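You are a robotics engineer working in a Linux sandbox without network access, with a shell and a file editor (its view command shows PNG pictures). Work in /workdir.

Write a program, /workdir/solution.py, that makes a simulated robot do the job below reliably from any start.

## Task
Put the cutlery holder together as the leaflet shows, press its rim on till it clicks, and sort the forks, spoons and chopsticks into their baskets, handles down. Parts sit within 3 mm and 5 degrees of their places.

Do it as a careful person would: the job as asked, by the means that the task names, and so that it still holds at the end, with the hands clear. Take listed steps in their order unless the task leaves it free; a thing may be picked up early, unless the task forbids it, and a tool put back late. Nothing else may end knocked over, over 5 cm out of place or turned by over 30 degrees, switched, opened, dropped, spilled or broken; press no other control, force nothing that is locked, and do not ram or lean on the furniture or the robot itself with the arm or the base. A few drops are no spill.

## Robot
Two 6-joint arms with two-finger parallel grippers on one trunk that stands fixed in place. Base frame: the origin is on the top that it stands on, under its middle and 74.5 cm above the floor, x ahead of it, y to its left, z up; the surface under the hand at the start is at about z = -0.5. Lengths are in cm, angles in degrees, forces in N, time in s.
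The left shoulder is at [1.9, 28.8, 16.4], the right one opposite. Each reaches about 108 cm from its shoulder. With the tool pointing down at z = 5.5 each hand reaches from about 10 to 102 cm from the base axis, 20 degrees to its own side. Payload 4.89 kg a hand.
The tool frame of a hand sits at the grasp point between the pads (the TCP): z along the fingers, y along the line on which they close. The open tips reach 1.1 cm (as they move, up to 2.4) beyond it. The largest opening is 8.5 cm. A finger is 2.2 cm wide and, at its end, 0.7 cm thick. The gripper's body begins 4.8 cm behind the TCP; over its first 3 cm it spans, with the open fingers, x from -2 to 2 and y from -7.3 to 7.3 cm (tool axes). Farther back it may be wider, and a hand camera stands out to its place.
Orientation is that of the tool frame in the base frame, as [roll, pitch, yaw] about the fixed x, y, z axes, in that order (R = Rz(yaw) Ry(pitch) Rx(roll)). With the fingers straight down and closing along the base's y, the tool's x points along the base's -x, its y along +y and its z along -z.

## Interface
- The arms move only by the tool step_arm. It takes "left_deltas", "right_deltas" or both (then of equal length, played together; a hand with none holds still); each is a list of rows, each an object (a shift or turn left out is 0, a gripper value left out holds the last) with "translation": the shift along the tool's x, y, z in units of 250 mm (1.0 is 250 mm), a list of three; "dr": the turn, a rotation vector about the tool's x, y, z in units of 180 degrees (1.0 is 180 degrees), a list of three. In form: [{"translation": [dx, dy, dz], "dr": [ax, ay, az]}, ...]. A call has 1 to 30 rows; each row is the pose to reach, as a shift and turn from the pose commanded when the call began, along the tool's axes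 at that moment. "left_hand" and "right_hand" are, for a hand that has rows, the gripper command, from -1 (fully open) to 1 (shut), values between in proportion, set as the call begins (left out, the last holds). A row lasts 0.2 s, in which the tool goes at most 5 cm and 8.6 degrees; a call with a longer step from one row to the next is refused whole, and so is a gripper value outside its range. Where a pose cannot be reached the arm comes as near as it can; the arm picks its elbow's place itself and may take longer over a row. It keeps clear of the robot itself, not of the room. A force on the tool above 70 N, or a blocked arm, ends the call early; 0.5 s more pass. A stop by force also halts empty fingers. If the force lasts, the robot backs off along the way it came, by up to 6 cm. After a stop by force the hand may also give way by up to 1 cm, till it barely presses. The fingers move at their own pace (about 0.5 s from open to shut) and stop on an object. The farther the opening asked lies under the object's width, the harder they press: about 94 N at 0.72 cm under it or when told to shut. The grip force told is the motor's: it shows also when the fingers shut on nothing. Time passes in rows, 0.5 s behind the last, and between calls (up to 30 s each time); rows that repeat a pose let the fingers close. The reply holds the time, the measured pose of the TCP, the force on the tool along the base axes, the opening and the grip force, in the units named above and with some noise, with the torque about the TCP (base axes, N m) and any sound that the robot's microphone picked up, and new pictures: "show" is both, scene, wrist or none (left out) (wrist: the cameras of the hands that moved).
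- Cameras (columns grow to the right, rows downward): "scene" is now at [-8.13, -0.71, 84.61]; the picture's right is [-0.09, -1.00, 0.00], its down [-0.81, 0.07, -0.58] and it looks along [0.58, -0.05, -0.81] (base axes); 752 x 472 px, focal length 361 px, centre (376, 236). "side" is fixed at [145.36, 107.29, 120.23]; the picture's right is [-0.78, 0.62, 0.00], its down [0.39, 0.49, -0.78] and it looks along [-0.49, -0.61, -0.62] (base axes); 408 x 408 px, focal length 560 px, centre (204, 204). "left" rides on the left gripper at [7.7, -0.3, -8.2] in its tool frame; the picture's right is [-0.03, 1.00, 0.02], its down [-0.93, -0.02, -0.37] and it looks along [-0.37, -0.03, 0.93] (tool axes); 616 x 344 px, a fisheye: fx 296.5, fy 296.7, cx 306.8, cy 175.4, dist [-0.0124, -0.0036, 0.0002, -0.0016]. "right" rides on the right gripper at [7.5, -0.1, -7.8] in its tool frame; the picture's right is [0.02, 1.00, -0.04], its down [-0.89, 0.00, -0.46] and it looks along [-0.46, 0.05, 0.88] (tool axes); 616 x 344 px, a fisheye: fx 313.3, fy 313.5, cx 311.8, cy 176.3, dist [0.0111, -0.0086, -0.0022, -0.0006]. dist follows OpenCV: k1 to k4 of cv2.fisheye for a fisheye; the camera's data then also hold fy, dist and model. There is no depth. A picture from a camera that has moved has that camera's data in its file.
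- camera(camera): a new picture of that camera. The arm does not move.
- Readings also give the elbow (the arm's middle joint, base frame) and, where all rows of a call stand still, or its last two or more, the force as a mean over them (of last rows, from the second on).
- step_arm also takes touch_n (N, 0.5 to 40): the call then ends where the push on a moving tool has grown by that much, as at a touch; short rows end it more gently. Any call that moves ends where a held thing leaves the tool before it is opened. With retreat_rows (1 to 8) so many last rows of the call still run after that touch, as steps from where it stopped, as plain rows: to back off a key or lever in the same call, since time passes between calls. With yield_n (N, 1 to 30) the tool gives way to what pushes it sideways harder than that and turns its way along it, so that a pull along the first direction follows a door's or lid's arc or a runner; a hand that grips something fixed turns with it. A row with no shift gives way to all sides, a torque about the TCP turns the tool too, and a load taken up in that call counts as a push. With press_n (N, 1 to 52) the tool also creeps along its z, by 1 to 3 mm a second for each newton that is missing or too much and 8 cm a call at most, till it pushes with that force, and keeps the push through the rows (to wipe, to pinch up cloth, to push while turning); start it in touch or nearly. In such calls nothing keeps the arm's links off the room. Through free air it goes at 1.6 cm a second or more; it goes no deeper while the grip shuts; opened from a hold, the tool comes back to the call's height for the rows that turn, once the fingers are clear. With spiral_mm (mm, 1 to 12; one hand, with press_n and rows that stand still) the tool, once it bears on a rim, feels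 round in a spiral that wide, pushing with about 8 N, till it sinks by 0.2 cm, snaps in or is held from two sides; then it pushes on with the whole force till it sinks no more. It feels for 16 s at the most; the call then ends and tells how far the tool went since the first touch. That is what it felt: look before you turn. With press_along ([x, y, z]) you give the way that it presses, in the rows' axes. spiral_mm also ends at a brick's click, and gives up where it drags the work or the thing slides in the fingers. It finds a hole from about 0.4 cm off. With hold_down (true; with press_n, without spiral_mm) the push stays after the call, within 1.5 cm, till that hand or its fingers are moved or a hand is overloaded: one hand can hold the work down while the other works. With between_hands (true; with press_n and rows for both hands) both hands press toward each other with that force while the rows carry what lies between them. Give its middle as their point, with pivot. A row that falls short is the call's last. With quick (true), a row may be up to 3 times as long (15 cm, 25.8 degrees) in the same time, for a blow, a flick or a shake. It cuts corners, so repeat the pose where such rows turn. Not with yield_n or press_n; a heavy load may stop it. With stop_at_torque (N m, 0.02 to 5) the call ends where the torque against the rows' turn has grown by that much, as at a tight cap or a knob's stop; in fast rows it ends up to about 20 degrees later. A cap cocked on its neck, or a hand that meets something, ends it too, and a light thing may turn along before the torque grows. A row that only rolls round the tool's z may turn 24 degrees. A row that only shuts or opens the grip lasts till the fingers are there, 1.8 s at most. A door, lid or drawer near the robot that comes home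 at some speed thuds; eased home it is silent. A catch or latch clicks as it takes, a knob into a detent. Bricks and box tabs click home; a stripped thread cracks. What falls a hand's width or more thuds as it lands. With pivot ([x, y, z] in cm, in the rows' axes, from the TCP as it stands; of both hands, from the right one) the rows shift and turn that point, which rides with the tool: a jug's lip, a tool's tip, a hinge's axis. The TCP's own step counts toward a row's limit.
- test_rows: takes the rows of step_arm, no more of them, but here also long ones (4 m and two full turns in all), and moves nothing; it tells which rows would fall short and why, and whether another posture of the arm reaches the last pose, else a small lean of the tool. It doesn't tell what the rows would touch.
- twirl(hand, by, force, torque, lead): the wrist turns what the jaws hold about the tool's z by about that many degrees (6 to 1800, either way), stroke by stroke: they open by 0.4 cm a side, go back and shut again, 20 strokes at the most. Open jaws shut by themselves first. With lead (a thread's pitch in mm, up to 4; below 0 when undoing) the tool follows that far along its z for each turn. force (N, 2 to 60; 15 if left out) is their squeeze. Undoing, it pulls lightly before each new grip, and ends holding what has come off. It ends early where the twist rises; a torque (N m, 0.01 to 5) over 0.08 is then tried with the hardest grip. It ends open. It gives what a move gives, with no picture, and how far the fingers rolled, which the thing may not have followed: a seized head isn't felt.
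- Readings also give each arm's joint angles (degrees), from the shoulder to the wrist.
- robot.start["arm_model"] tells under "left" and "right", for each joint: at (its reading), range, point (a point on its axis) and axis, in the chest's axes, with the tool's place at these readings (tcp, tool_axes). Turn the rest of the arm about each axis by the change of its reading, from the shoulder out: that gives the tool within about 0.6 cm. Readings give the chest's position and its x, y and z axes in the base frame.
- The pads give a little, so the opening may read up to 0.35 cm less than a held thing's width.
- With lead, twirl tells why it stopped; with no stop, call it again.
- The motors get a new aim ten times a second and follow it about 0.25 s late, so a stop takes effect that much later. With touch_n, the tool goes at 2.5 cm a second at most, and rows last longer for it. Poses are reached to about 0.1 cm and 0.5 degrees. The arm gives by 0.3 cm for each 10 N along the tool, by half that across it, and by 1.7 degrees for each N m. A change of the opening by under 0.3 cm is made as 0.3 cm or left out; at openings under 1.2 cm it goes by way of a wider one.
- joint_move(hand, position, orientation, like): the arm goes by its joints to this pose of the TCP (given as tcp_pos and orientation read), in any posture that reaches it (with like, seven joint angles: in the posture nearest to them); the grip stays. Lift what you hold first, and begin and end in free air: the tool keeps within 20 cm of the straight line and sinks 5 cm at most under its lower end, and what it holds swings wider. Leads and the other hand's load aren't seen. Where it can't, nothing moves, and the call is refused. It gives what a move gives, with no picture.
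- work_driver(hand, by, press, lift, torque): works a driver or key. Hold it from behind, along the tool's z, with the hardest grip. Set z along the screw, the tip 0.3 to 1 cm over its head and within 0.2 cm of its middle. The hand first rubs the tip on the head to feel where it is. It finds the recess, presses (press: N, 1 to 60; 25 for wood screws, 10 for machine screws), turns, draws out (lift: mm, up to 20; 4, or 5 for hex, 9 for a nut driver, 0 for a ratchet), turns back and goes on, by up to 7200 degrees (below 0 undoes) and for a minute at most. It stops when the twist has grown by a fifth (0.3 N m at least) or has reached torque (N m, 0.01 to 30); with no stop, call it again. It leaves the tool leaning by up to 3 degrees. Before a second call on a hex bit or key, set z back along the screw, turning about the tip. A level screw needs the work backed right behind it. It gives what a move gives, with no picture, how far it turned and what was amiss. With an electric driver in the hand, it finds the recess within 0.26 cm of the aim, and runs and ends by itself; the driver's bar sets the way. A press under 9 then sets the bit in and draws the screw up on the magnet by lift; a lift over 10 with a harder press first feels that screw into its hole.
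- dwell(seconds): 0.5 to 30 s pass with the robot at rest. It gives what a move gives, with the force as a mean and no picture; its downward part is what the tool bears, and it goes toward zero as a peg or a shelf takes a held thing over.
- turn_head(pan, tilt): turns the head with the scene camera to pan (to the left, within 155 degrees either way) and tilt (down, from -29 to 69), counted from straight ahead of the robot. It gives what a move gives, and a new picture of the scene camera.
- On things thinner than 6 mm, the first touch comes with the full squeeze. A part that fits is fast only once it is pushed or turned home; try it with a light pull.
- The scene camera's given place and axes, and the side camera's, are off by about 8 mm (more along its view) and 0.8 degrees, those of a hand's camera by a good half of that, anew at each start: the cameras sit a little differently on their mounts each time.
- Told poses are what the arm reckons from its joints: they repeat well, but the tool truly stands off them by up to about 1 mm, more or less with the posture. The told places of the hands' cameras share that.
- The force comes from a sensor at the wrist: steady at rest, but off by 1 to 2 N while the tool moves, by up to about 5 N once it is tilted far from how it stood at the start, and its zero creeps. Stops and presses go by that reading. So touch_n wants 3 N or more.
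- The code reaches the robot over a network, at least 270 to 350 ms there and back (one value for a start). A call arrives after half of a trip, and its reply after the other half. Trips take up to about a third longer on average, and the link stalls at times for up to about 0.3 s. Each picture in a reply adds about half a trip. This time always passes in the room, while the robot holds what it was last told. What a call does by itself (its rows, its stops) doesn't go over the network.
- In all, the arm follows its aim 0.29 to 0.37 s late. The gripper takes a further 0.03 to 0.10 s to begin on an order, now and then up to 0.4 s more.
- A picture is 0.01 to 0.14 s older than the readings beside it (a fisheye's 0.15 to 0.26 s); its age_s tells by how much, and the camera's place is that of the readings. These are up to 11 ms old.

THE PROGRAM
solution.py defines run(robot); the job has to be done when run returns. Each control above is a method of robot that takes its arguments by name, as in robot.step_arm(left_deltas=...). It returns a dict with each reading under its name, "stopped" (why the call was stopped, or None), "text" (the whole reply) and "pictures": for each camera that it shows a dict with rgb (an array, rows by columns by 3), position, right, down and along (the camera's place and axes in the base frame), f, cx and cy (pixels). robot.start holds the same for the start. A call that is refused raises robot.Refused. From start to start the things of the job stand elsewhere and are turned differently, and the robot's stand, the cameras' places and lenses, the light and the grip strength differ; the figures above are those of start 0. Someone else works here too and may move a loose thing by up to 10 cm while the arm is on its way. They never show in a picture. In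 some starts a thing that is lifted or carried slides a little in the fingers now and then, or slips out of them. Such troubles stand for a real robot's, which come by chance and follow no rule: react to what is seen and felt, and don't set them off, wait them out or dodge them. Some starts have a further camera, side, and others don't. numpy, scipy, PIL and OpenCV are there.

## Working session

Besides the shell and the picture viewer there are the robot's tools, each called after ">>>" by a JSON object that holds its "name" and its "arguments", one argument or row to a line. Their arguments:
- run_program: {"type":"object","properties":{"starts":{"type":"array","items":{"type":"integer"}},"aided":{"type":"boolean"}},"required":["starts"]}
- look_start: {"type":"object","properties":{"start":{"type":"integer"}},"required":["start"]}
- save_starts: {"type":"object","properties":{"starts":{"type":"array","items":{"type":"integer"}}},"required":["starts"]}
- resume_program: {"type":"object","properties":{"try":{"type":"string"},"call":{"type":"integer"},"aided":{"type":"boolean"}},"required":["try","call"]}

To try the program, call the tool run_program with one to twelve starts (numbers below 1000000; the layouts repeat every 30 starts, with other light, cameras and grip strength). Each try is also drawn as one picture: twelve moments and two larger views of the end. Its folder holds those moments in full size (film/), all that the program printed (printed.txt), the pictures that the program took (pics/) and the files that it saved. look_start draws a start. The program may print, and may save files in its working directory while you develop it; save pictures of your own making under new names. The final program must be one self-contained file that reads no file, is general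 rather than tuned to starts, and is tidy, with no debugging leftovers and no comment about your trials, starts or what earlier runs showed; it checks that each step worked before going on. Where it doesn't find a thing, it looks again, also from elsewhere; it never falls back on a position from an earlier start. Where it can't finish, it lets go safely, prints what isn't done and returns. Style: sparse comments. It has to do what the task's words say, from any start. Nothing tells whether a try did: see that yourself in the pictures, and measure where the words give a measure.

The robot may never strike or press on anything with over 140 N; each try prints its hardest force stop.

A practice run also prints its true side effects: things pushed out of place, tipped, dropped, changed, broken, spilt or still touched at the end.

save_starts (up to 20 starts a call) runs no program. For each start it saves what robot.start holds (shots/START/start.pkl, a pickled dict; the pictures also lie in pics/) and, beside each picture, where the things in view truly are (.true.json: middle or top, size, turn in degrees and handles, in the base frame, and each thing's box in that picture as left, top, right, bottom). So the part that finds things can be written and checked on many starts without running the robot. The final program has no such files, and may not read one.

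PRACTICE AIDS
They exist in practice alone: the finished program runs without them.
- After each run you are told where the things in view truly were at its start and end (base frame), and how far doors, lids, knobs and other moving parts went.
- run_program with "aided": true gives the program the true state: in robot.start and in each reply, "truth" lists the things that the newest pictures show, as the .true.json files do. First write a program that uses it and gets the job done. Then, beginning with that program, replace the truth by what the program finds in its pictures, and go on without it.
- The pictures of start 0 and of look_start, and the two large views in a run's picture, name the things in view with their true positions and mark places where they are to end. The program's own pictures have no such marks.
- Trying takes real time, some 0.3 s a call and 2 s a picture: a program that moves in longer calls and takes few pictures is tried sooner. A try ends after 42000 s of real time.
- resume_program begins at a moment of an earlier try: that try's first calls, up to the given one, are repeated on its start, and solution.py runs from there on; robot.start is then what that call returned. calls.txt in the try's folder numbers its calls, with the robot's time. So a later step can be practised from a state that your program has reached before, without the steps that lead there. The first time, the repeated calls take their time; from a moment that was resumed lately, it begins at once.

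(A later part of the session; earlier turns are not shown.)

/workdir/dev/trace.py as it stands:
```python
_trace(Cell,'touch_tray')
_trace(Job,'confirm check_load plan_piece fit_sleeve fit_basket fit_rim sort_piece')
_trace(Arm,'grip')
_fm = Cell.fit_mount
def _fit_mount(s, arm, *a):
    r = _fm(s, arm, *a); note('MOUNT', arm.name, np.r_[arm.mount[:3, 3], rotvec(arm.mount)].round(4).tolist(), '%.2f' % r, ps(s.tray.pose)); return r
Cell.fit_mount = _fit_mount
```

```bash
cd /workdir; grep -v 'grip (8.5' runs/013_start0/notes.txt | cut -c1-200 | head -90
```

```text
#16 MOUNT left [-0.0152, -0.0291, -0.3154, 0.2192, 0.4229, 0.1628] 0.95 [50.08 -1.42  0.25][0. 0. 5.]
#18 left grip (0) -> 0.00
#21 TEXT stopped in row 11 (left hand): touch
#23  touch_tray (left) -> 0.87
#23 MOUNT left [-0.0126, -0.0177, -0.3245, 0.2305, 0.418, 0.1574] 0.95 [50.08 -1.42  0.27][0. 0. 5.]
#49 MOUNT right [0.0485, -0.0246, -0.0687, -0.3265, -0.1375, -0.2979] 0.96 [50.12 -1.42  0.27][0. 0. 5.]
#55 ['tray', 'leaflet', 'spoon', 'spoon', 'spoon', 'fork', 'chopstick', 'chopstick', 'rim', 'spoon', 'fork', 'sleeve', 'fork', 'green basket', 'blue basket', 'chopstick', 'red basket', 'chopstick', 'f
#57  confirm (sleeve[66.1  -1.88  0.27][ 0.  0. -2.],(View)) -> 0.78
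#59  confirm (sleeve[66.13 -1.95  0.27][ 0.   0.  -1.8],(View)) -> 0.63
#59  confirm (sleeve[66.1  -1.93  0.27][ 0.  0. -2.],(View,View)) -> 0.69
#62 right grip (0) -> 6.80
#65  check_load (right) -> ([ 0.05 -0.03  7.69][-127.2  127.3    0.4],0.69)
#68 TEXT stopped in row 5 (right hand): touch
#68 seat [-0.03  0.    0.75][-0.   0.3  0.1] [-0.3 -2.6  0. ]
#69 TEXT the right tool went since the first touch: [0.01, -0.1, -0.62] / stopped in row 5 (right hand): it sank and bears again, or is held from two sides; the commanded pose is now the measured one
#69 seat [ 0.04 -0.19  0.01][-0.2 -0.3 -1.1] [-0.5 -0.5  0.8]
#72 placed ([50.23 -1.58  1.  ][-0.3 -0.9  3.8],0.80) [50.18 -1.61  0.88][-0.2 -0.3  3.8]
#74 Traceback (most recent call last):
  File "solution.py", line 1279, in run
    try: _run(_Rec(robot))
         ~~~~^^^^^^^^^^^^^
  File "solution.py", line 1230, in run
    Job(Cell(robot)).do()
    ~~~~~~~~~~~~~~~~~~~^^
  File "solution.py", line 1218, in do
    self.fit_sleeve()
    ~~~~~~~~~~~~~~~^^
  File "solution.py", line 1264, in g
    try: r = f(s, *a, **k)
             ~^^^^^^^^^^^^
  File "solution.py", line 1108, in fit_sleeve
    self.inspect(arm, sleeve, arm.pose)
    ~~~~~~~~~~~~^^^^^^^^^^^^^^^^^^^^^^^
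  File "solution.py", line 1036, in inspect
    self.confirm(thing, [view])
    ~~~~~~~~~~~~^^^^^^^^^^^^^^^
  File "solution.py", line 1264, in g
    try: r = f(s, *a, **k)
             ~^^^^^^^^^^^^
  File "solution.py", line 1040, in confirm
    pose, score = thing.kind.fit(views, thing.pose, (12, 8, 5, 3, 2))
                  ^^^^^^^^^^^^^^
AttributeError: 'NoneType' object has no attribute 'fit'
```

```bash
cd /workdir && ls && wc -l src/* dev/* && cat build.sh
```

```text
build.sh
cam.py
dbg.py
dev
layout.pkl
mont.py
mount0.pkl
pics
runs
shots
solution.py
src
start0
t1.py
t2.py
t3.py
t4.py
t5.py
t6.py
t7.py
t8.py
trays.json
truth.py
tt.py
v
  111 src/10_geom.py
  257 src/20_vision.py
   48 src/25_search.py
  163 src/30_things.py
  278 src/40_arm.py
  158 src/50_cell.py
  215 src/60_job.py
   39 dev/base0.py
   20 dev/e1.py
   48 dev/e2.py
   18 dev/e3.py
   13 dev/e4.py
   12 dev/e5.py
   47 dev/rec.py
    7 dev/trace.py
 1434 total
#!/bin/bash
# build.sh final | dev [extra.py]
cd /workdir
cat src/*.py > solution.py
if [ "$1" != final ]; then
  [ -n "$2" ] && cat "$2" >> solution.py
  sed -e '/^TRACE$/{r dev/trace.py' -e 'd}' dev/rec.py >> solution.py
fi
python -c "import ast;ast.parse(open('/workdir/solution.py').read())" && wc -l solution.py
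```

```bash
cd /workdir && cat src/00* src/10_geom.py src/20_vision.py src/25_search.py
```

```text
"""Assembles the cutlery holder as its leaflet shows and sorts the cutlery into it.

Lengths are in cm, angles in degrees, forces in N. Poses are 4x4 matrices.
"""
import cv2
import numpy as np
from scipy.optimize import least_squares
from scipy.spatial.distance import cdist
from scipy.spatial.transform import Rotation


# ---------------------------------------------------------------- geometry

def shift(x=0.0, y=0.0, z=0.0):
    T = np.eye(4)
    T[:3, 3] = x, y, z
    return T


def turn(x=0.0, y=0.0, z=0.0):
    T = np.eye(4)
    T[:3, :3] = cv2.Rodrigues(np.radians([x, y, z], dtype=float))[0]
    return T


def twist(v):
    T = turn(*v[3:])
    T[:3, 3] = v[:3]
    return T


def flat(x, y, z, yaw):
    return twist([x, y, z, 0, 0, yaw])


def inv(T):
    U = np.eye(4)
    U[:3, :3] = T[:3, :3].T
    U[:3, 3] = -T[:3, 3] @ T[:3, :3]
    return U


def apply(T, P):
    return np.asarray(P, float) @ T[:3, :3].T + T[:3, 3]


def unit(v):
    v = np.asarray(v, float)
    return v / (np.linalg.norm(v, axis=-1, keepdims=True) + 1e-12)


def rotvec(T):
    return Rotation.from_matrix(T[:3, :3]).as_rotvec(degrees=True)


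def yaw_of(T):
    return np.degrees(np.arctan2(T[1, 0], T[0, 0]))


def tilt_of(T):
    return np.degrees(np.arccos(np.clip(T[2, 2], -1, 1)))


def gap(A, B):
    """Distance and angle between two poses."""
    D = inv(A) @ B
    return np.linalg.norm(D[:3, 3]), np.linalg.norm(rotvec(D))


def blend(A, B, share):
    D = inv(A) @ B
    return A @ twist(share * np.r_[D[:3, 3], rotvec(D)])


def line(A, B):
    distance, angle = gap(A, B)
    return np.array([blend(A, B, share) for share in np.linspace(0, 1, int(max(distance, angle / 3)) + 2)])


class Box:
    def __init__(self, low, high, pose=np.eye(4)):
        self.low, self.high, self.pose = np.array(low, float), np.array(high, float), pose

    def at(self, T):
        return Box(self.low, self.high, T @ self.pose)

    def grid(self, spacing=4.5):
        cuts = [np.linspace(a, b, int((b - a) / spacing) + 2) for a, b in zip(self.low, self.high)]
        return apply(self.pose, np.stack(np.meshgrid(*cuts), -1).reshape(-1, 3))


class Boxes:
    """Many boxes, tested against many points at once."""

    def __init__(self, boxes):
        self.back = np.array([shift(*-(box.low + box.high) / 2) @ inv(box.pose) for box in boxes]).reshape(-1, 4, 4)
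        self.half = np.array([(box.high - box.low) / 2 for box in boxes]).reshape(-1, 3, 1)

    def local(self, P):
        return self.back[:, :3, :3] @ P.reshape(-1, 3).T + self.back[:, :3, 3:]

    def distances(self, P):
        d = abs(self.local(P)) - self.half
        return (np.linalg.norm(np.maximum(d, 0), axis=1) + np.minimum(d.max(1), 0)).reshape(-1, *P.shape[:-1])

    def hide(self, eye, P):
        eye = self.local(eye)
        d = self.local(P) - eye + 1e-9
        middle, spread = -eye / d, self.half / abs(d)
        enter, leave = (middle - spread).max(1), (middle + spread).min(1)
        return ((enter < leave) & (leave > 0) & (enter < 0.99)).any(0).reshape(P.shape[:-1])


# ---------------------------------------------------------------- pictures

class View:
    """A picture with its camera; `mount` corrects the camera's told pose."""

    def __init__(self, picture, mount=np.eye(4), blinds=()):
        self.rgb = np.asarray(picture["rgb"], np.float32)
        axes = np.array([picture["right"], picture["down"], picture["along"]], float).T
        self.told = shift(*picture["position"])
        self.told[:3, :3] = Rotation.from_matrix(axes).as_matrix()
        self.pose = self.told @ mount
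        self.focal = np.array([picture["f"], picture.get("fy", picture["f"])])
        self.centre = np.array([picture["cx"], picture["cy"]])
        self.dist = picture["dist"] if picture.get("model") == "fisheye" else None
        self.blinds = Boxes(blinds)

    @property
    def eye(self):
        return self.pose[:3, 3]

    def project(self, P):
        q = (P - self.eye) @ self.pose[:3, :3]
        if self.dist is None:
            scale = 1 / np.maximum(q[..., 2], 1e-3)
        else:
            r = np.hypot(q[..., 0], q[..., 1]) + 1e-9
            t = np.minimum(np.arctan2(r, q[..., 2]), 1.4)
            scale = t * np.polyval([*self.dist[::-1], 1], t * t) / r
        return q[..., :2] * scale[..., None] * self.focal + self.centre

    def sees(self, P):
        uv = self.project(P)
        size = np.array(self.rgb.shape[1::-1])
        ok = ((uv > 3) & (uv < size - 4)).all(-1)
        if self.dist is not None:
            ok &= np.linalg.norm((uv - self.centre) / self.focal, axis=-1) < 0.98
        ok[ok] = ~self.blinds.hide(self.eye, P[ok])
        return ok

    def sample(self, uv, image=None):
        grid = uv.reshape(len(uv), -1, 2).astype(np.float32)
        image = self.rgb if image is None else image
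        out = cv2.remap(image, grid, None, cv2.INTER_CUBIC, borderMode=cv2.BORDER_REPLICATE)
        return out.reshape(uv.shape[:-1] + image.shape[2:])


# An edge model is an array of short pieces: two ends, then the normals of the two faces that meet there.

def edge(a, b, n1, n2, step=1.2):
    a, b = np.array(a, float), np.array(b, float)
    cuts = np.linspace(a, b, max(1, round(np.linalg.norm(b - a) / step)) + 1)
    return [[p, q, n1, n2] for p, q in zip(cuts, cuts[1:])]


def frame_edges(hx, hy, z, up=1, out=1, at=(0, 0), trim=0.15, step=1.2):
    """A level rectangle; out is -1 round a hole."""
    x, y = at
    pieces = []
    for s in (-1, 1):
        pieces += edge((x + s * hx, y - hy + trim, z), (x + s * hx, y + hy - trim, z), (0, 0, up), (s * out, 0, 0), step)
        pieces += edge((x - hx + trim, y + s * hy, z), (x + hx - trim, y + s * hy, z), (0, 0, up), (0, s * out, 0), step)
    return pieces


def post_edges(hx, hy, low, high, step=1.5):
    return [piece for sx in (-1, 1) for sy in (-1, 1)
            for piece in edge((sx * hx, sy * hy, low), (sx * hx, sy * hy, high), (sx, 0, 0), (0, sy, 0), step)]


# Each cue rates colour profiles (pieces, steps of half a pixel from inside to outside, rgb).

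def slope(profiles):
    padded = np.pad(profiles, [(0, 0), (2, 2)] + [(0, 0)] * (profiles.ndim - 2), "edge")
    return padded[:, 4:] + padded[:, 3:-1] - padded[:, 1:-3] - padded[:, :-4]


def tone(rgb):
    return np.log(rgb.clip(0) + 12)


def redness(rgb):
    return tone(rgb) @ [1.7, -1.7, 0.5]


def paleness(rgb):
    return tone(rgb) @ [0.3, 0.45, 0.25]


def steeliness(rgb):
    return tone(rgb) @ [-0.3, 0.5, 0.8]


def black_on_wood(profiles):
    return slope(profiles @ [1.0, 0.0, -0.85])


def any_step(profiles):
    return 35 * np.linalg.norm(slope(tone(profiles)), axis=-1)


def pale_on_dark(profiles):
    return -slope(profiles @ [0.3, 0.45, 0.25]) * 40 / (profiles.mean((1, 2)) + 10)[:, None]


def red_on_plain(profiles):
    return -30 * slope(redness(profiles))


def bright_line(profiles):
    f = np.pad(profiles @ [-0.3, 0.5, 0.8], [(0, 0), (7, 7)], "edge")
    middle = (f[:, 5:-9] + f[:, 7:-7] + f[:, 9:-5]) / 3
    return middle - 0.75 * np.maximum(f[:, :-14], f[:, 14:]) - 0.25 * np.minimum(f[:, :-14], f[:, 14:])


class Shape:
    """What a thing looks like (edges, cue) and the room it takes (boxes)."""

    def __init__(self, edges, cue, boxes, outline=False, hiding=()):
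        self.edges, self.cue, self.boxes = np.array(edges, float), cue, boxes
        self.outline, self.hiding = outline, Boxes(hiding)

    def stretch(self, points):
        return np.digitize(points[:, 1] / abs(self.edges[:, :2, 1]).max(), [-0.4, 0.4])

    def visible(self, view, T):
        """Ends of the pieces in sight, and for each a direction away from the thing."""
        a, b, n1, n2 = self.edges.transpose(1, 0, 2)
        eye = apply(inv(T), view.eye)
        sight = unit(eye - (a + b) / 2)
        f1, f2 = (sight * n1).sum(-1), (sight * n2).sum(-1)
        ok = f1 * f2 < 0 if self.outline else np.maximum(f1, f2) > 0.12
        ok &= ~self.hiding.hide(eye, self.edges[:, :2]).any(1)
        return a[ok], b[ok], (n1 + n2)[ok]

    def match(self, view, T, reach):
        """Seeks each piece within `reach` pixels: model points, normals, pixels, strengths."""
        a, b, away = self.visible(view, T)
        ok = view.sees(apply(T, [a, b])).all(0)
        if not ok.any():
            return np.zeros((0, 3)), np.zeros((0, 2)), np.zeros((0, 2)), np.zeros(0)
        a, b, away = a[ok], b[ok], away[ok]
        points = a[:, None] + (b - a)[:, None] * np.linspace(0.07, 0.93, 7)[:, None]
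        uv = view.project(apply(T, points))
        normal = unit((uv[:, -1] - uv[:, 0])[:, ::-1] * [1, -1])
        outside = view.project(apply(T, points[:, 3] + 0.05 * away)) - uv[:, 3]
        normal *= np.where((normal * outside).sum(-1) < 0, -1, 1)[:, None]
        steps = np.arange(-reach - 4, reach + 4.1, 0.5)
        profiles = view.sample(uv[:, :, None] + normal[:, None, None] * steps[:, None]).mean(1)
        score = self.cue(profiles)
        peak = np.zeros(score.shape, bool)
        peak[:, 8:-8] = (score[:, 8:-8] >= score[:, 7:-9]) & (score[:, 8:-8] > score[:, 9:-7])
        best = (peak * score * np.exp(-(steps / reach) ** 2)).argmax(1).clip(1, len(steps) - 2)
        rows = np.arange(len(best))
        left, top, right = (score[rows, best + k] for k in (-1, 0, 1))
        offset = steps[best] + (0.25 * (left - right) / np.minimum(left - 2 * top + right, -1e-6)).clip(-0.3, 0.3)
        return points[:, 3], normal, uv[:, 3] + normal * offset[:, None], (top * peak[rows, best]).clip(0)


class Rod(Shape):
    """A slim thing along x. Each section is x, half width, height of the sides, depth of the keel."""

    def __init__(self, sections, thickness, cue, step=0.8):
        sections = np.array(sections, float)
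        x = np.concatenate([np.linspace(p, q, max(1, round((q - p) / step)), endpoint=False)
                            for p, q in zip(sections[:, 0], sections[1:, 0])] + [sections[-1:, 0]])
        w, z, keel = (np.interp(x, sections[:, 0], sections[:, k]) for k in (1, 2, 3))
        self.square = thickness is None
        h = w if self.square else thickness / 2
        self.spine, self.half = np.stack([x, 0 * x, z], -1), w
        self.rings = np.stack([np.stack([x, sy * w, z + sz * h], -1) for sy in (-1, 1) for sz in (-1, 1)]
                              + [np.stack([x, sy * 0.35 * w, z - keel], -1) for sy in (-1, 1)], 1)
        parts = [self.rings[max(i[0] - 1, 0):i[-1] + 1] for i in np.array_split(np.arange(len(x)), 3)]
        boxes = [Box(part.min((0, 1)), part.max((0, 1))) for part in parts]
        super().__init__([], cue, boxes)

    def stretch(self, points):
        return np.digitize(points[:, 0], np.linspace(self.spine[0, 0] + 0.1, self.spine[-1, 0] - 0.1, 5))

    def point(self, x):
        return np.array([x, 0.0, np.interp(x, self.spine[:, 0], self.spine[:, 2])])

    def width(self, x):
        return 2 * np.interp(x, self.spine[:, 0], self.half)

    def visible(self, view, T):
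        sight = apply(inv(T), view.eye) - self.spine[1:]
        across = unit(np.cross(np.diff(self.spine, axis=0), sight))
        extent = ((self.rings[1:] + self.rings[:-1]) * across[:, None]).sum(-1)
        i = np.arange(len(across))
        hi, lo = extent.argmax(1), extent.argmin(1)
        last = [0, 0, -1, -1]
        ends, half = self.spine[last], self.half[last, None]
        sides = across[last] * half * [[0.9], [-0.9], [0.9], [-0.9]]
        if self.square:
            ends[:, 1:] -= unit(sight[0, 1:]) * half * np.sign(sight[last, :1] * ends[:, :1])
        return (np.concatenate([self.rings[i, hi], self.rings[i, lo], ends]),
                np.concatenate([self.rings[i + 1, hi], self.rings[i + 1, lo], ends + sides]),
                np.concatenate([across, -across, np.outer([-1, -1, 1, 1], [1, 0, 0])]))


def misses(view, T, found):
    points, normal, uv, _ = found
    return ((view.project(apply(T, points)) - uv) * normal).sum(-1)


def weights(found):
    strength = found[3]
    return np.sqrt((strength / (np.median(strength) + 3)).clip(0, 1)) if len(strength) else strength


def agreement(shape, views, T):
    """How well the pictures show the edges in sight just there, overall and in the shape's worst stretch."""
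    hits, places = [np.zeros(0)], [np.zeros(0)]
    for view in views:
        found = shape.match(view, T, 4)
        hits.append(np.exp(-(misses(view, T, found) / 1.3) ** 2) * (found[3] / 12).clip(0, 1))
        places.append(shape.stretch(found[0]))
    hits, places = np.concatenate(hits), np.concatenate(places)
    if len(hits) < 8:
        return 0.0
    return 0.6 * hits.mean() + 0.4 * min(np.r_[hits[places == k], 0.5].mean() for k in np.unique(places))


LEVEL = (5, 5, 0, 0, 0, 20)
FREE = (5, 5, 5, 20, 20, 20)


def refine(shape, views, T, slack=LEVEL, reaches=(10, 6, 3, 2)):
    """Fits the pose to the edges; `slack` is how far each of its six freedoms may stray."""
    slack, x, start = np.array(slack, float), np.zeros(6), T
    for reach in reaches:
        rows = [np.zeros((0, 8))]
        for view in views:
            points, normal, uv, _ = found = shape.match(view, T, reach)
            miss = ((view.project(apply(T, points + 0.01 * np.eye(4)[:, None, :3])) - uv) * normal).sum(-1)
            pull = (miss[:3] - miss[3]).T / 0.01
            rows.append(np.c_[pull, np.radians(np.cross(points, pull)), miss[3], weights(found) ** 2])
        rows = np.vstack(rows)
        J, miss, trust, step = rows[:, :6] * slack, rows[:, 6], rows[:, 7], np.zeros(6)
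        for _ in range(8):
            w = trust / (1 + ((miss + J @ step) / (0.3 * reach)) ** 2)
            step = -np.linalg.solve(J.T @ (J * w[:, None]) + np.eye(6), J.T @ (w * miss) + x)
        x += step
        T = start @ twist(x * slack)
    return T, agreement(shape, views, T)


def nearest_views(views, shape, T, count=3):
    points = apply(T, np.vstack([box.grid() for box in shape.boxes]))
    worth = np.array([view.sees(points).mean() / np.linalg.norm(view.eye - T[:3, 3]) for view in views])
    return [views[i] for i in np.argsort(-worth)[:count] if worth[i] >= 0.35 * worth.max()]


def best_fit(fits):
    return max(fits, key=lambda fit: fit[1], default=(None, 0.0))


def level_grid(half_x, half_y, cell):
    x, y = (np.arange(-round(half / cell), round(half / cell) + 1) * cell for half in (half_x, half_y))
    return np.stack(np.broadcast_arrays(x[:, None], y[None], 0.0), -1)


class Stencil:
    """Seeks a footprint in pictures as seen from straight above, at the footprint's level."""

    def __init__(self, footprint, level, feature, yaws, halo=0.8, cell=0.25):
        self.level, self.feature, self.yaws, self.cell = level, feature, yaws, cell
        x, y, _ = level_grid(16, 16, 0.1).transpose(2, 0, 1)
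        inside = footprint(x, y)
        around = (cv2.distanceTransform(np.uint8(~inside), cv2.DIST_L2, 5) < halo * 10) & ~inside
        self.radius = np.hypot(x, y)[around].max()
        sector = np.round(np.arctan2(y / y[around].max(), x / x[around].max()) * 2 / np.pi) % 4
        parts = [(inside, around)] + [(inside & (sector == k), around & (sector == k)) for k in range(4)]
        self.whole, *self.parts = [cv2.GaussianBlur(np.float32(a / a.sum() - b / b.sum()), (0, 0), 4 * cell) * (10 * cell) ** 2
                                   for a, b in parts]

    def guesses(self, views, centre, half, count):
        """The likeliest poses round a point of the surface, each with its score."""
        points = level_grid(half[0] + self.radius + 1, half[1] + self.radius + 1, self.cell) + centre + [0, 0, self.level]
        plan, cover = np.zeros((2, *points.shape[:2]), np.float32)
        for view in views:
            seen = cv2.resize(np.float32(view.sees(points[::3, ::3])), plan.shape[::-1]) > 0.9
            weight = seen * (40 / np.linalg.norm(points - view.eye, axis=-1)) ** 6
            rgb = view.sample(view.project(points), cv2.GaussianBlur(view.rgb, (0, 0), 0.6)).clip(0) + 4
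            plan += weight * self.feature(rgb)
            cover += weight
        plan /= cover + 1e-9
        grid = level_grid(self.radius, self.radius, self.cell)

        def turned(kernel, yaw):
            return cv2.remap(kernel, np.float32(apply(turn(z=-yaw), grid)[..., 1::-1] * 10 + 160), None, cv2.INTER_LINEAR)

        best, best_yaw = np.full(plan.shape, -9, np.float32), np.zeros(plan.shape)
        for yaw in self.yaws:
            score = cv2.filter2D(plan, -1, turned(self.whole, yaw))
            best_yaw[score > best] = yaw
            best = np.maximum(best, score)
        peaks = (best == cv2.dilate(best, np.ones((7, 7)))) & (abs(points - centre)[..., :2] <= half).all(-1)
        found, r = [], len(grid) // 2
        for i, j in np.argwhere(peaks)[np.argsort(-best[peaks])[:60]]:
            scores = [(plan[i - r:i + r + 1, j - r:j + r + 1] * turned(part, best_yaw[i, j])).sum() for part in self.parts]
            found.append((flat(*points[i, j, :2], centre[2], best_yaw[i, j]), (best[i, j] + min(scores)) / 2))
        return sorted(found, key=lambda guess: -guess[1])[:count]cat: 'src/00*': No such file or directory
```

```bash
cd /workdir && cat src/30_things.py src/40_arm.py
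```

```text
# ---------------------------------------------------------------- things

MAT = 0.8
TRAY_FLOOR, TRAY_WALL = 0.6, 1.5
SLEEVE_HEIGHT, BASKET_HEIGHT, TAB_HEIGHT, RIM_HEIGHT = 8.4, 8.3, 10.4, 1.3
PITCH = 7.72
SLOT_X, SLOT_Y = 1.45, 1.8
SLOTS = [(x, y) for x in (-SLOT_X, SLOT_X) for y in (-SLOT_Y, SLOT_Y)]


def not_wood(rgb):
    return -((rgb[..., 0] - rgb[..., 2]) / rgb.sum(-1)).clip(-0.08, 0.3) * 4


TRAY = Shape(frame_edges(4.1, 12.4, TRAY_WALL, trim=1) + frame_edges(4.06, 12.4, 0, -1, trim=1), black_on_wood,
             [Box((-4.1, -12.4, 0), (4.1, 12.4, TRAY_WALL))], outline=True)
TRAY_STENCIL = Stencil(lambda x, y: (abs(x) < 4.2) & (abs(y) < 12.4), 1.2, not_wood, range(-24, 25, 2), 1.1, 0.4)

SHEET = shift(z=0.3) @ turn(y=-30)
SHEET_HALF, SHEET_HEIGHT = 21.0, 29.7


def sheet_edges(step):
    up, slant = (0, 0, 1), SHEET[:3, 2]
    low, high = (apply(SHEET, [[0, -SHEET_HALF, h], [0, SHEET_HALF, h]]) for h in (0, SHEET_HEIGHT))
    return (edge(*low, up, -slant, 3) + edge(*high, up, slant, 3)
            + edge(low[0], high[0], up, (0, -1, 0), step) + edge(low[1], high[1], up, (0, 1, 0), step))


LEAFLET = Shape(sheet_edges(2), pale_on_dark,
                [Box((-0.4, -SHEET_HALF, 0), (0, SHEET_HALF, SHEET_HEIGHT), SHEET), Box((-19.5, -14, 0), (-11, 14, 18))])
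LEAFLET_FROM_ABOVE = Shape(sheet_edges(6) + frame_edges(9.75, SHEET_HALF, 0.3, at=(-9.75, 0)), any_step, [],
                           hiding=[Box((-0.4, 0.5 - SHEET_HALF, 0.5), (-0.2, SHEET_HALF - 0.5, SHEET_HEIGHT - 0.5), SHEET)])


def rim_edges():
    pieces = frame_edges(3.81, 12.1, RIM_HEIGHT, trim=1) + frame_edges(3.81, 12.1, 0, -1, trim=1)
    for y in (-PITCH, 0, PITCH):
        pieces += frame_edges(2.875, 3.45, RIM_HEIGHT, 1, -1, (0, y), 0.5) + frame_edges(2.875, 3.45, 0.8, -1, -1, (0, y), 0.5)
    return pieces


def sleeve_edges():
    pieces = frame_edges(3.27, 11.63, SLEEVE_HEIGHT, trim=0.5)
    for y in (-PITCH / 2, PITCH / 2):
        pieces += edge((-2.8, y, SLEEVE_HEIGHT - 0.3), (2.8, y, SLEEVE_HEIGHT - 0.3), (0, 0, 1), (0, 1, 0))
    return pieces


def basket_shape(funnel):
    pieces = frame_edges(3, 3.6, BASKET_HEIGHT) + post_edges(3, 3.6, 0.5, BASKET_HEIGHT)
    pieces += frame_edges(0.2, 2.15, TAB_HEIGHT, trim=0.05) + post_edges(0.2, 2.15, BASKET_HEIGHT, TAB_HEIGHT)
    for slot in SLOTS:
        pieces += frame_edges(*funnel, BASKET_HEIGHT, 1, -1, slot)
    tab = Box((-0.2, -2.15, BASKET_HEIGHT), (0.2, 2.15, TAB_HEIGHT))
    return Shape(pieces, any_step, [Box((-3, -3.6, 0), (3, 3.6, BASKET_HEIGHT)), tab], hiding=[tab])


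def ladder(outer, window):
    """The footprint of a frame with three windows."""
    return lambda x, y: (abs(x) < outer[0]) & (abs(y) < outer[1]) & (
        (abs(x) > window[0]) | (np.minimum(abs(y), abs(abs(y) - PITCH)) > window[1]))


def standing_out(feature, size, most):
    """The feature as far as it stands out from its surroundings in thin strokes."""
    return lambda rgb: cv2.morphologyEx(feature(rgb), cv2.MORPH_TOPHAT, np.ones((size, size))).clip(0, most) / most


def colour_excess(rgb, channel):
    others = np.delete(rgb, channel, -1)
    return rgb[..., channel] - 0.7 * others.max(-1) - 0.45 * others.min(-1)


class Kind:
    """A sort of loose thing, and how to find it."""

    def __init__(self, name, shape, stencil, count=1):
        self.name, self.shape, self.stencil, self.count = name, shape, stencil, count

    def variants(self, guess):
        return [guess]

    def fit(self, views, pose, reaches=(8, 5, 3, 2)):
        return refine(self.shape, views, pose, LEVEL, reaches)

    def find(self, views, centre, half):
        """Poses with their scores, best first."""
        found = []
        for guess, score in self.stencil.guesses(views, centre, half, 2 * self.count + 6):
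            if score > 0.03:
                near = nearest_views(views, self.shape, guess)
                found.append(best_fit(self.fit(near, T) for T in self.variants(guess)))
        return sorted(found, key=lambda fit: -fit[1])


class Basket(Kind):
    def __init__(self, name, channel, funnel):
        def top(x, y):
            return (abs(x) < 3) & (abs(y) < 3.6) & ((abs(abs(x) - SLOT_X) > funnel[0]) | (abs(abs(y) - SLOT_Y) > funnel[1]))

        def tint(rgb):
            return (colour_excess(rgb, channel) / (cv2.dilate(rgb[..., channel], np.ones((9, 9))) + 10)).clip(0) * 3

        super().__init__(name, basket_shape(funnel), Stencil(top, BASKET_HEIGHT - 0.3, tint, range(-90, 90, 10)))
        self.channel = channel

    def variants(self, guess):
        leans = ((0, 0), (9, 0), (-9, 0), (0, 9), (0, -9))
        return [guess @ twist([0, 0, BASKET_HEIGHT, x, y, 0]) @ flat(0, 0, -BASKET_HEIGHT, yaw) for yaw in (0, 90) for x, y in leans]

    def fit(self, views, pose, reaches=(8, 5, 3, 2)):
        pose, score = refine(self.shape, views, pose, (3, 3, 0.7, 15, 15, 20), reaches)
        spots = apply(pose, [(x, y, BASKET_HEIGHT) for x in (-2.7, -1.5, 1.5, 2.7) for y in (-3.3, 0, 3.3)])
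        rgb = np.concatenate([view.sample(view.project(spots))[view.sees(spots)] for view in views])
        return pose, score * (len(rgb) > 0 and np.median(colour_excess(rgb, self.channel) / (rgb.max(-1) + 5)) > 0.12)


class Piece(Kind):
    def __init__(self, name, shape, feature, level, turn_range):
        def outline(x, y):
            return abs(y) < np.interp(x, shape.spine[:, 0], shape.half, 0, 0)

        super().__init__(name, shape, Stencil(outline, level, feature, turn_range, 0.7), 4)

    def variants(self, guess):
        return [guess @ flat(x, 0, 0, yaw) for x in (-2, -1, 0, 1, 2) for yaw in (0, 180)]

    def fit(self, views, pose, reaches=(8, 5, 3, 2)):
        return refine(self.shape, views, pose, (3, 3, 0.15, 0, 1.5, 15), reaches)


RIM = Kind("rim", Shape(rim_edges(), black_on_wood, [Box((-3.81, -12.1, 0), (3.81, 12.1, RIM_HEIGHT))], outline=True),
           Stencil(ladder((3.85, 12.15), (2.85, 3.4)), 1.0, not_wood, range(-90, 90, 3)))
SLEEVE = Kind("sleeve", Shape(sleeve_edges(), bright_line, [Box((-3.4, -11.7, 0), (3.4, 11.7, SLEEVE_HEIGHT))]),
              Stencil(ladder((3.55, 11.9), (3.0, 3.55)), SLEEVE_HEIGHT, standing_out(steeliness, 5, 0.4), range(-90, 90, 2)))
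GREEN_BASKET = Basket("green basket", 1, (0.88, 0.88))
BLUE_BASKET = Basket("blue basket", 2, (0.97, 1.24))
RED_BASKET = Basket("red basket", 0, (0.97, 1.24))
CHOPSTICK = Piece("chopstick", Rod([(-10.5, 0.33, 1.05, 0), (10.5, 0.17, 1.05, 0)], None, red_on_plain),
                  standing_out(redness, 7, 0.5), 1.05, range(-90, 90, 2))
SPOON = Piece("spoon", Rod([(-7.87, 0.4, 0.33, 0), (-7.4, 0.62, 0.3, 0), (-6.2, 0.67, 0.38, 0), (-3, 0.56, 0.73, 0),
                            (0, 0.4, 1.12, 0), (2.2, 0.43, 1.09, 0), (3, 1.05, 1.05, 0.4), (4, 1.55, 1.1, 0.85),
                            (5.1, 1.7, 1.12, 1), (6.2, 1.55, 1.17, 0.85), (7.2, 1.02, 1.2, 0.45), (7.83, 0.35, 1.2, 0)],
                           0.1, pale_on_dark), standing_out(paleness, 17, 0.7), 0.9, range(-180, 180, 4))
FORK = Piece("fork", Rod([(-8.25, 0.4, 0.33, 0), (-7.7, 0.64, 0.3, 0), (-6.5, 0.67, 0.37, 0), (-3, 0.56, 0.75, 0),
                          (0, 0.41, 1.11, 0), (1.8, 0.41, 0.91, 0), (3, 1.02, 0.52, 0), (4.2, 1.28, 0.33, 0),
                          (6, 1.2, 0.37, 0), (8.19, 1.02, 1.15, 0)],
                         0.1, pale_on_dark), standing_out(paleness, 17, 0.7), 0.6, range(-180, 180, 4))


KINDS = (SLEEVE, GREEN_BASKET, BLUE_BASKET, RED_BASKET, RIM, CHOPSTICK, SPOON, FORK)


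class Thing:
    def __init__(self, name, shape, pose, kind=None):
        self.name, self.shape, self.pose, self.kind = name, shape, pose, kind

    @property
    def place(self):
        return self.pose[:3, 3]


# ---------------------------------------------------------------- arms

class Trouble(Exception):
    """A step did not work."""


DOWN = turn(y=180)
WIDEST = 8.5
UPPER_ARM, FOREARM, WRIST_OFFSET, WRIST_LINK, HAND = 42.5, 39.2, 13.4, 10.0, 24.21


def pointing(position, yaw, tilt=0.0):
    return flat(*position, yaw) @ turn(y=-tilt) @ DOWN


def tip_reach(width):
    """How far the finger tips lie beyond the TCP at this opening."""
    return np.sqrt(5.7 ** 2 - (width / 2 - 0.55) ** 2) - 3.27


def finger_boxes(width):
    tip = tip_reach(width)
    finger = [Box((-1.3, width / 2 - 0.1, tip - 4), (1.3, width / 2 + 1.5, tip + 0.2)),
              Box((-2.1, 0, -9), (2.1, max(6.5, width / 2 + 3.3), tip - 6)),
              Box((-2.1, width / 2, tip - 6), (2.1, width / 2 + 3.6, tip - 3.6))]
    return finger + [box.at(turn(z=180)) for box in finger]


def hand_spheres(width):
    y, tip = width / 2, tip_reach(width)
    finger = [(x, y + 0.35, tip - z, 0.35) for x in (-0.78, 0, 0.78) for z in (0.33, 1.0)]
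    finger += [(x, y + 0.65, tip - z, 0.65) for x in (-0.5, 0.5) for z in (1.35, 2.3, 3.2)]
    finger += [(x, y + 0.9, tip - 4.7, 1.0) for x in (-1, 1)]
    finger += [(0, y + 2.2, tip - 4.6, 1.3), (0, 0.65 * y + 4.0, tip / 2 - 5.7, 1.5), (0, 0.3 * y + 5.4, -7.3 - 0.3 * y, 1.7),
               (0, 0.3 * y + 1.4, -5.2, 2.2), (0, 2.8, -8, 2.6)]
    body = [(0, 0, z, 4.6) for z in (-12.5, -16, -20, -24, -27)] + [(8.1, 0, -10.1, 2.7), (5.2, 0, -11.6, 1.5), (-4, 0, -10, 3)]
    return np.vstack([finger, np.array(finger) * [1, -1, 1, 1], body])


class Linkage:
    """The arm's geometry. Its angles are heading, lean, elbow, wrist pitch, wrist side angle and roll."""

    def __init__(self, base):
        self.base, self.inward = np.array(base, float), -np.sign(base[1])

    @staticmethod
    def plane(heading):
        c, s = np.cos(heading), np.sin(heading)
        return np.stack([c, s, 0 * c], -1), np.stack([-s, c, 0 * c], -1)

    def angles(self, poses):
        x, z = poses[:, :3, 0], poses[:, :3, 2]
        wrist = poses[:, :3, 3] - HAND * z - self.base
        with np.errstate(invalid="ignore"):
            heading = np.arctan2(wrist[:, 1], wrist[:, 0])
            heading -= self.inward * np.arcsin(WRIST_OFFSET / np.hypot(wrist[:, 0], wrist[:, 1]))
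            ahead, left = self.plane(heading)
            link = unit(np.cross(z, left))
            root = wrist - WRIST_LINK * link
            out, up = (root * ahead).sum(-1), root[:, 2]
            elbow = np.arccos((out ** 2 + up ** 2 - UPPER_ARM ** 2 - FOREARM ** 2) / (2 * UPPER_ARM * FOREARM))
        lean = np.arctan2(out, up) - np.arctan2(FOREARM * np.sin(elbow), UPPER_ARM + FOREARM * np.cos(elbow))
        pitch = np.arctan2(link[:, 2], (link * ahead).sum(-1))
        roll = np.arctan2((x * np.cross(link, z)).sum(-1), -(x * link).sum(-1))
        return np.degrees([heading, lean, elbow, pitch, np.arcsin((z * left).sum(-1).clip(-1, 1)), roll]).T

    @staticmethod
    def allows(angles):
        heading, lean, elbow, pitch, side, roll = angles.T
        return ((abs(heading) < 120) & (abs(lean - 10) < 75) & (elbow > 18) & (elbow < 155)
                & (abs(lean + elbow + pitch - 103) < 160) & (abs(side) < 68) & (abs(roll) < 171))

    def joints(self, angles):
        """Elbow, forearm's end, wrist's root, and the tool's pose."""
        heading, lean, bend, pitch, side, roll = np.radians(angles).T[:, :, None]
        ahead, left = self.plane(heading[:, 0])
        up = np.array([0.0, 0.0, 1.0])
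        elbow = self.base + UPPER_ARM * (np.sin(lean) * ahead + np.cos(lean) * up)
        end = elbow + FOREARM * (np.sin(lean + bend) * ahead + np.cos(lean + bend) * up)
        root = end + self.inward * WRIST_OFFSET * left
        link = np.cos(pitch) * ahead + np.sin(pitch) * up
        z = np.cos(side) * np.cross(left, link) + np.sin(side) * left
        x = np.sin(roll) * np.cross(link, z) - np.cos(roll) * link
        poses = np.tile(np.eye(4), (len(angles), 1, 1))
        poses[:, :3] = np.stack([x, np.cross(z, x), z, root + WRIST_LINK * link + HAND * z], -1)
        return elbow, end, root, poses

    def spheres(self, angles, carried):
        """Centres and radii that cover the links; `carried` are spheres in the tool's frame."""
        elbow, end, root, poses = self.joints(angles)
        inward = (root - end) / WRIST_OFFSET
        wrist = poses[:, :3, 3] - HAND * poses[:, :3, 2]
        links = [(self.base + 4 * inward, self.base + 15.5 * inward, 3, 7.0),
                 (self.base + 13.8 * inward, elbow + 13.8 * inward, 13, 6.0), (elbow + 2 * inward, elbow + 15 * inward, 3, 7.0),
                 (elbow + 0.7 * inward, end + 0.7 * inward, 10, 5.0), (end - 1.5 * inward, root, 5, 5.2),
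                 (1.2 * root - 0.2 * wrist, wrist, 4, 5.2)]
        held = np.einsum("nij,sj->nsi", poses[:, :3, :3], carried[:, :3]) + poses[:, None, :3, 3]
        centres = np.concatenate([np.linspace(a, b, n, axis=1) for a, b, n, _ in links] + [held], 1)
        return centres, np.concatenate([np.full(n, r) for _, _, n, r in links] + [carried[:, 3]])

    def sweep(self, a, b):
        """Poses on the way from one set of angles to another."""
        return self.joints(np.linspace(a, b, int(np.linalg.norm((b - a) * [0.7, 0.7, 0.5, 0.3, 0.3, 0.25])) + 2))[3]


class Arm:
    def __init__(self, cell, name):
        self.cell, self.name = cell, name
        start = cell.robot.start
        self.linkage = Linkage(np.add(start["chest position"], start["arm_model"][name]["point"][0]))
        self.lens = inv(self.pose) @ View(start["pictures"][name]).told
        self.mount = np.eye(4)
        self.load = self.hold = None

    def reading(self, key):
        return np.array(self.cell.readings[f"{self.name}_{key}"], float)

    @property
    def pose(self):
        T = shift(*self.reading("tcp_pos"))
        T[:3, :3] = Rotation.from_euler("xyz", self.reading("orientation"), degrees=True).as_matrix()
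        return T

    @property
    def width(self):
        return float(self.reading("width"))

    @property
    def other(self):
        return next(arm for arm in self.cell.arms if arm is not self)

    def outfit(self, width=None, load=None, hold=None):
        """Spheres round the hand and its load, as given or else as they are now."""
        if width is None:
            width, load, hold = self.width, self.load, self.hold
        if load is None:
            return hand_spheres(width)
        points = apply(hold, np.vstack([box.grid() for box in load.shape.boxes]))
        return np.vstack([hand_spheres(width), np.c_[points, np.zeros(len(points))]])

    def clearance(self, poses, outfit=None, ignore=(), partner=None):
        """For each pose and obstacle the room between them; `partner` is a pose to assume for the other arm."""
        angles = self.linkage.angles(np.asarray(poses))
        centres, radii = self.linkage.spheres(np.nan_to_num(angles), self.outfit() if outfit is None else outfit)
        room = list((Boxes(self.cell.obstacles(ignore)).distances(centres) - radii).min(-1))
        own = np.linalg.norm(centres[:, :29:2, None] - centres[:, None, 38:], axis=-1) - radii[:29:2, None] - radii[38:]
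        room.append(own.min((1, 2)) + 1.5)
        if self.other not in ignore:
            partner = self.other.pose if partner is None else partner
            points, sizes = self.other.linkage.spheres(self.other.linkage.angles(partner[None]), self.other.outfit())
            apart = (cdist(centres.reshape(-1, 3), points[0]) - sizes).min(1).reshape(len(angles), -1)
            room.append((apart - radii).min(1) - 1.5)
        return np.where(self.linkage.allows(angles), room, -99.0).T

    def fits(self, poses, outfit=None, ignore=(), partner=None, margin=0.0):
        reachable = self.linkage.allows(self.linkage.angles(np.asarray(poses))).all()
        return reachable and self.clearance(poses, outfit, ignore, partner).min() > margin

    def effort(self, poses, start=None):
        angles = self.linkage.angles(np.array([self.pose if start is None else start, *poses]))
        effort = np.linalg.norm((angles[1:] - angles[0]) * [2, 2, 1.5, 1, 1, 0.7], axis=1)
        return np.where(self.linkage.allows(angles[1:]), effort, np.inf)

    def route(self, goal):
        """A way to the goal that keeps clear of everything known, or None."""
        ends = np.array([self.pose, goal])
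        first, last = self.linkage.angles(ends)
        outfit = self.outfit()
        room = self.clearance(ends, outfit)
        if room[1].min() < -0.3:
            return None
        needed = np.minimum(room.min(0) - 0.2, 2.0)
        detours = [[]]
        for lift in (3, 8, 14, 22):
            raised = ends.copy()
            raised[:, 2, 3] = ends[:, 2, 3].max() + lift
            above = self.linkage.angles(raised)
            detours += [above[:1], above[1:], above]
        for spread in np.linspace(0.3, 1.5, 120):
            shares = np.sort(self.cell.random.random(2))[:, None]
            detours.append(first + shares * (last - first) + spread * self.cell.random.normal(0, [15, 12, 12, 20, 15, 30], (2, 6)))
        for detour in detours:
            stops = np.array([first, *detour, last])
            if self.linkage.allows(stops[1:]).all():
                path = np.concatenate([self.linkage.sweep(a, b) for a, b in zip(stops, stops[1:])])
                if all((self.clearance(part, outfit) >= needed).all() for part in (path[::5], path)):
                    return path
        return None

    def step(self, poses, width=None, **options):
        back = inv(self.pose)
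        options[f"{self.name}_deltas"] = [{"translation": (D[:3, 3] / 25).tolist(), "dr": (rotvec(D) / 180).tolist()}
                                          for D in back @ np.asarray(poses)]
        if width is not None:
            options[f"{self.name}_hand"] = float(np.clip(1 - 2 * width / WIDEST, -1, 1))
        return self.cell.call("step_arm", **options)

    def follow(self, path, pace=4.2, **options):
        """Runs along a path at `pace` cm a row, easing in and out. False if something stopped it."""
        lengths = [max(d / pace, a / 7.5) + 1e-6 for d, a in map(gap, path, path[1:])]
        times = np.r_[0, np.cumsum(lengths)]
        k = np.arange(int(times[-1]) + 3)
        speeds = np.minimum(1, np.minimum(k + 1, k[::-1] + 1) / 3)
        places = np.interp(np.cumsum(speeds) / speeds.sum() * times[-1], times, np.arange(len(path)))
        rows = [blend(path[int(p)], path[min(int(p) + 1, len(path) - 1)], p % 1) for p in places]
        for part in np.array_split(np.array(rows), (len(rows) + 22) // 23):
            if self.step(part, **options)["stopped"]:
                return False
            distance, angle = gap(self.pose, part[-1])
            if distance > 0.7 or angle > 1.0:
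                if distance > 3 or angle > 6:
                    raise Trouble(f"the {self.name} arm fell short")
                self.cell.call("dwell", seconds=0.5)
                self.step([part[-1]] * 2)
        return True

    def glide(self, goal, pace=2.0):
        if not self.follow(line(self.pose, goal), pace):
            raise Trouble(f"the {self.name} hand met something")

    def feel(self, goal, force=5.0, pace=0.5):
        """Moves straight toward the goal till it touches something. True if it did."""
        return not self.follow(line(self.pose, goal), pace, touch_n=force)

    def reach(self, goal, ask_way=True):
        """Goes to the goal if there is a free way, for which the other arm may have to move."""
        path = self.route(goal)
        if path is None and ask_way and self.fits([goal], ignore=[self.other], margin=-0.3) and self.other.park(goal):
            path = self.route(goal)
        if path is not None and not self.follow(path):
            raise Trouble(f"the {self.name} arm met something")
        return path is not None

    def rise(self, height, pace=2.5):
        self.glide(shift(z=height) @ self.pose, pace)

    def press(self, force, rows=5, **options):
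        """Pushes straight down."""
        return self.step([self.pose] * rows, press_n=force, press_along=(-self.pose[2, :3]).tolist(), **options)

    def travel(self, goal):
        if not self.reach(goal):
            raise Trouble(f"the {self.name} arm has no free way")

    def park(self, partner=None):
        for x, y, z in ((46, 40, 36), (38, 32, 42), (32, 27, 50), (34, 20, 58), (40, 52, 36)):
            goal = pointing((x, -self.linkage.inward * y, z), 0)
            if self.fits([goal], partner=partner) and (gap(self.pose, goal)[0] < 1 or self.reach(goal, ask_way=False)):
                return True
        return False

    def grip(self, width):
        if abs(self.width - width) > 0.15:
            self.step([self.pose] * 3, width)
        return self.width

    def picture(self):
        blinds = [box.at(arm.pose) for arm in self.cell.arms for box in finger_boxes(arm.width)]
        return View(self.cell.call("camera", camera=self.name)["pictures"][self.name], self.mount, blinds)

    def aim(self, eye, target, roll):
        """The tool's pose that puts the target in the middle of a picture taken from the eye."""
        along = unit(np.subtract(target, eye))
        down = unit(np.cross(along, turn(z=roll)[:3, 1]) + 1e-6)
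        camera = shift(*eye)
        camera[:3, :3] = Rotation.from_matrix(np.array([np.cross(down, along), down, along]).T).as_matrix()
        return camera @ inv(self.lens)

    def look(self, target, offsets, rolls=range(-180, 180, 30), near=None):
        """A picture of the target from the first of these offsets that can be reached, or None."""
        for offset in offsets:
            poses = np.array([self.aim(np.add(target, offset), target, roll) for roll in rolls])
            for pose in poses[np.argsort(self.effort(poses, near) + 150 * poses[:, 2, 2])]:
                if self.fits([pose], ignore=[self.other]) and self.reach(pose, self.other.load is None):
                    return self.picture()
        return None
```

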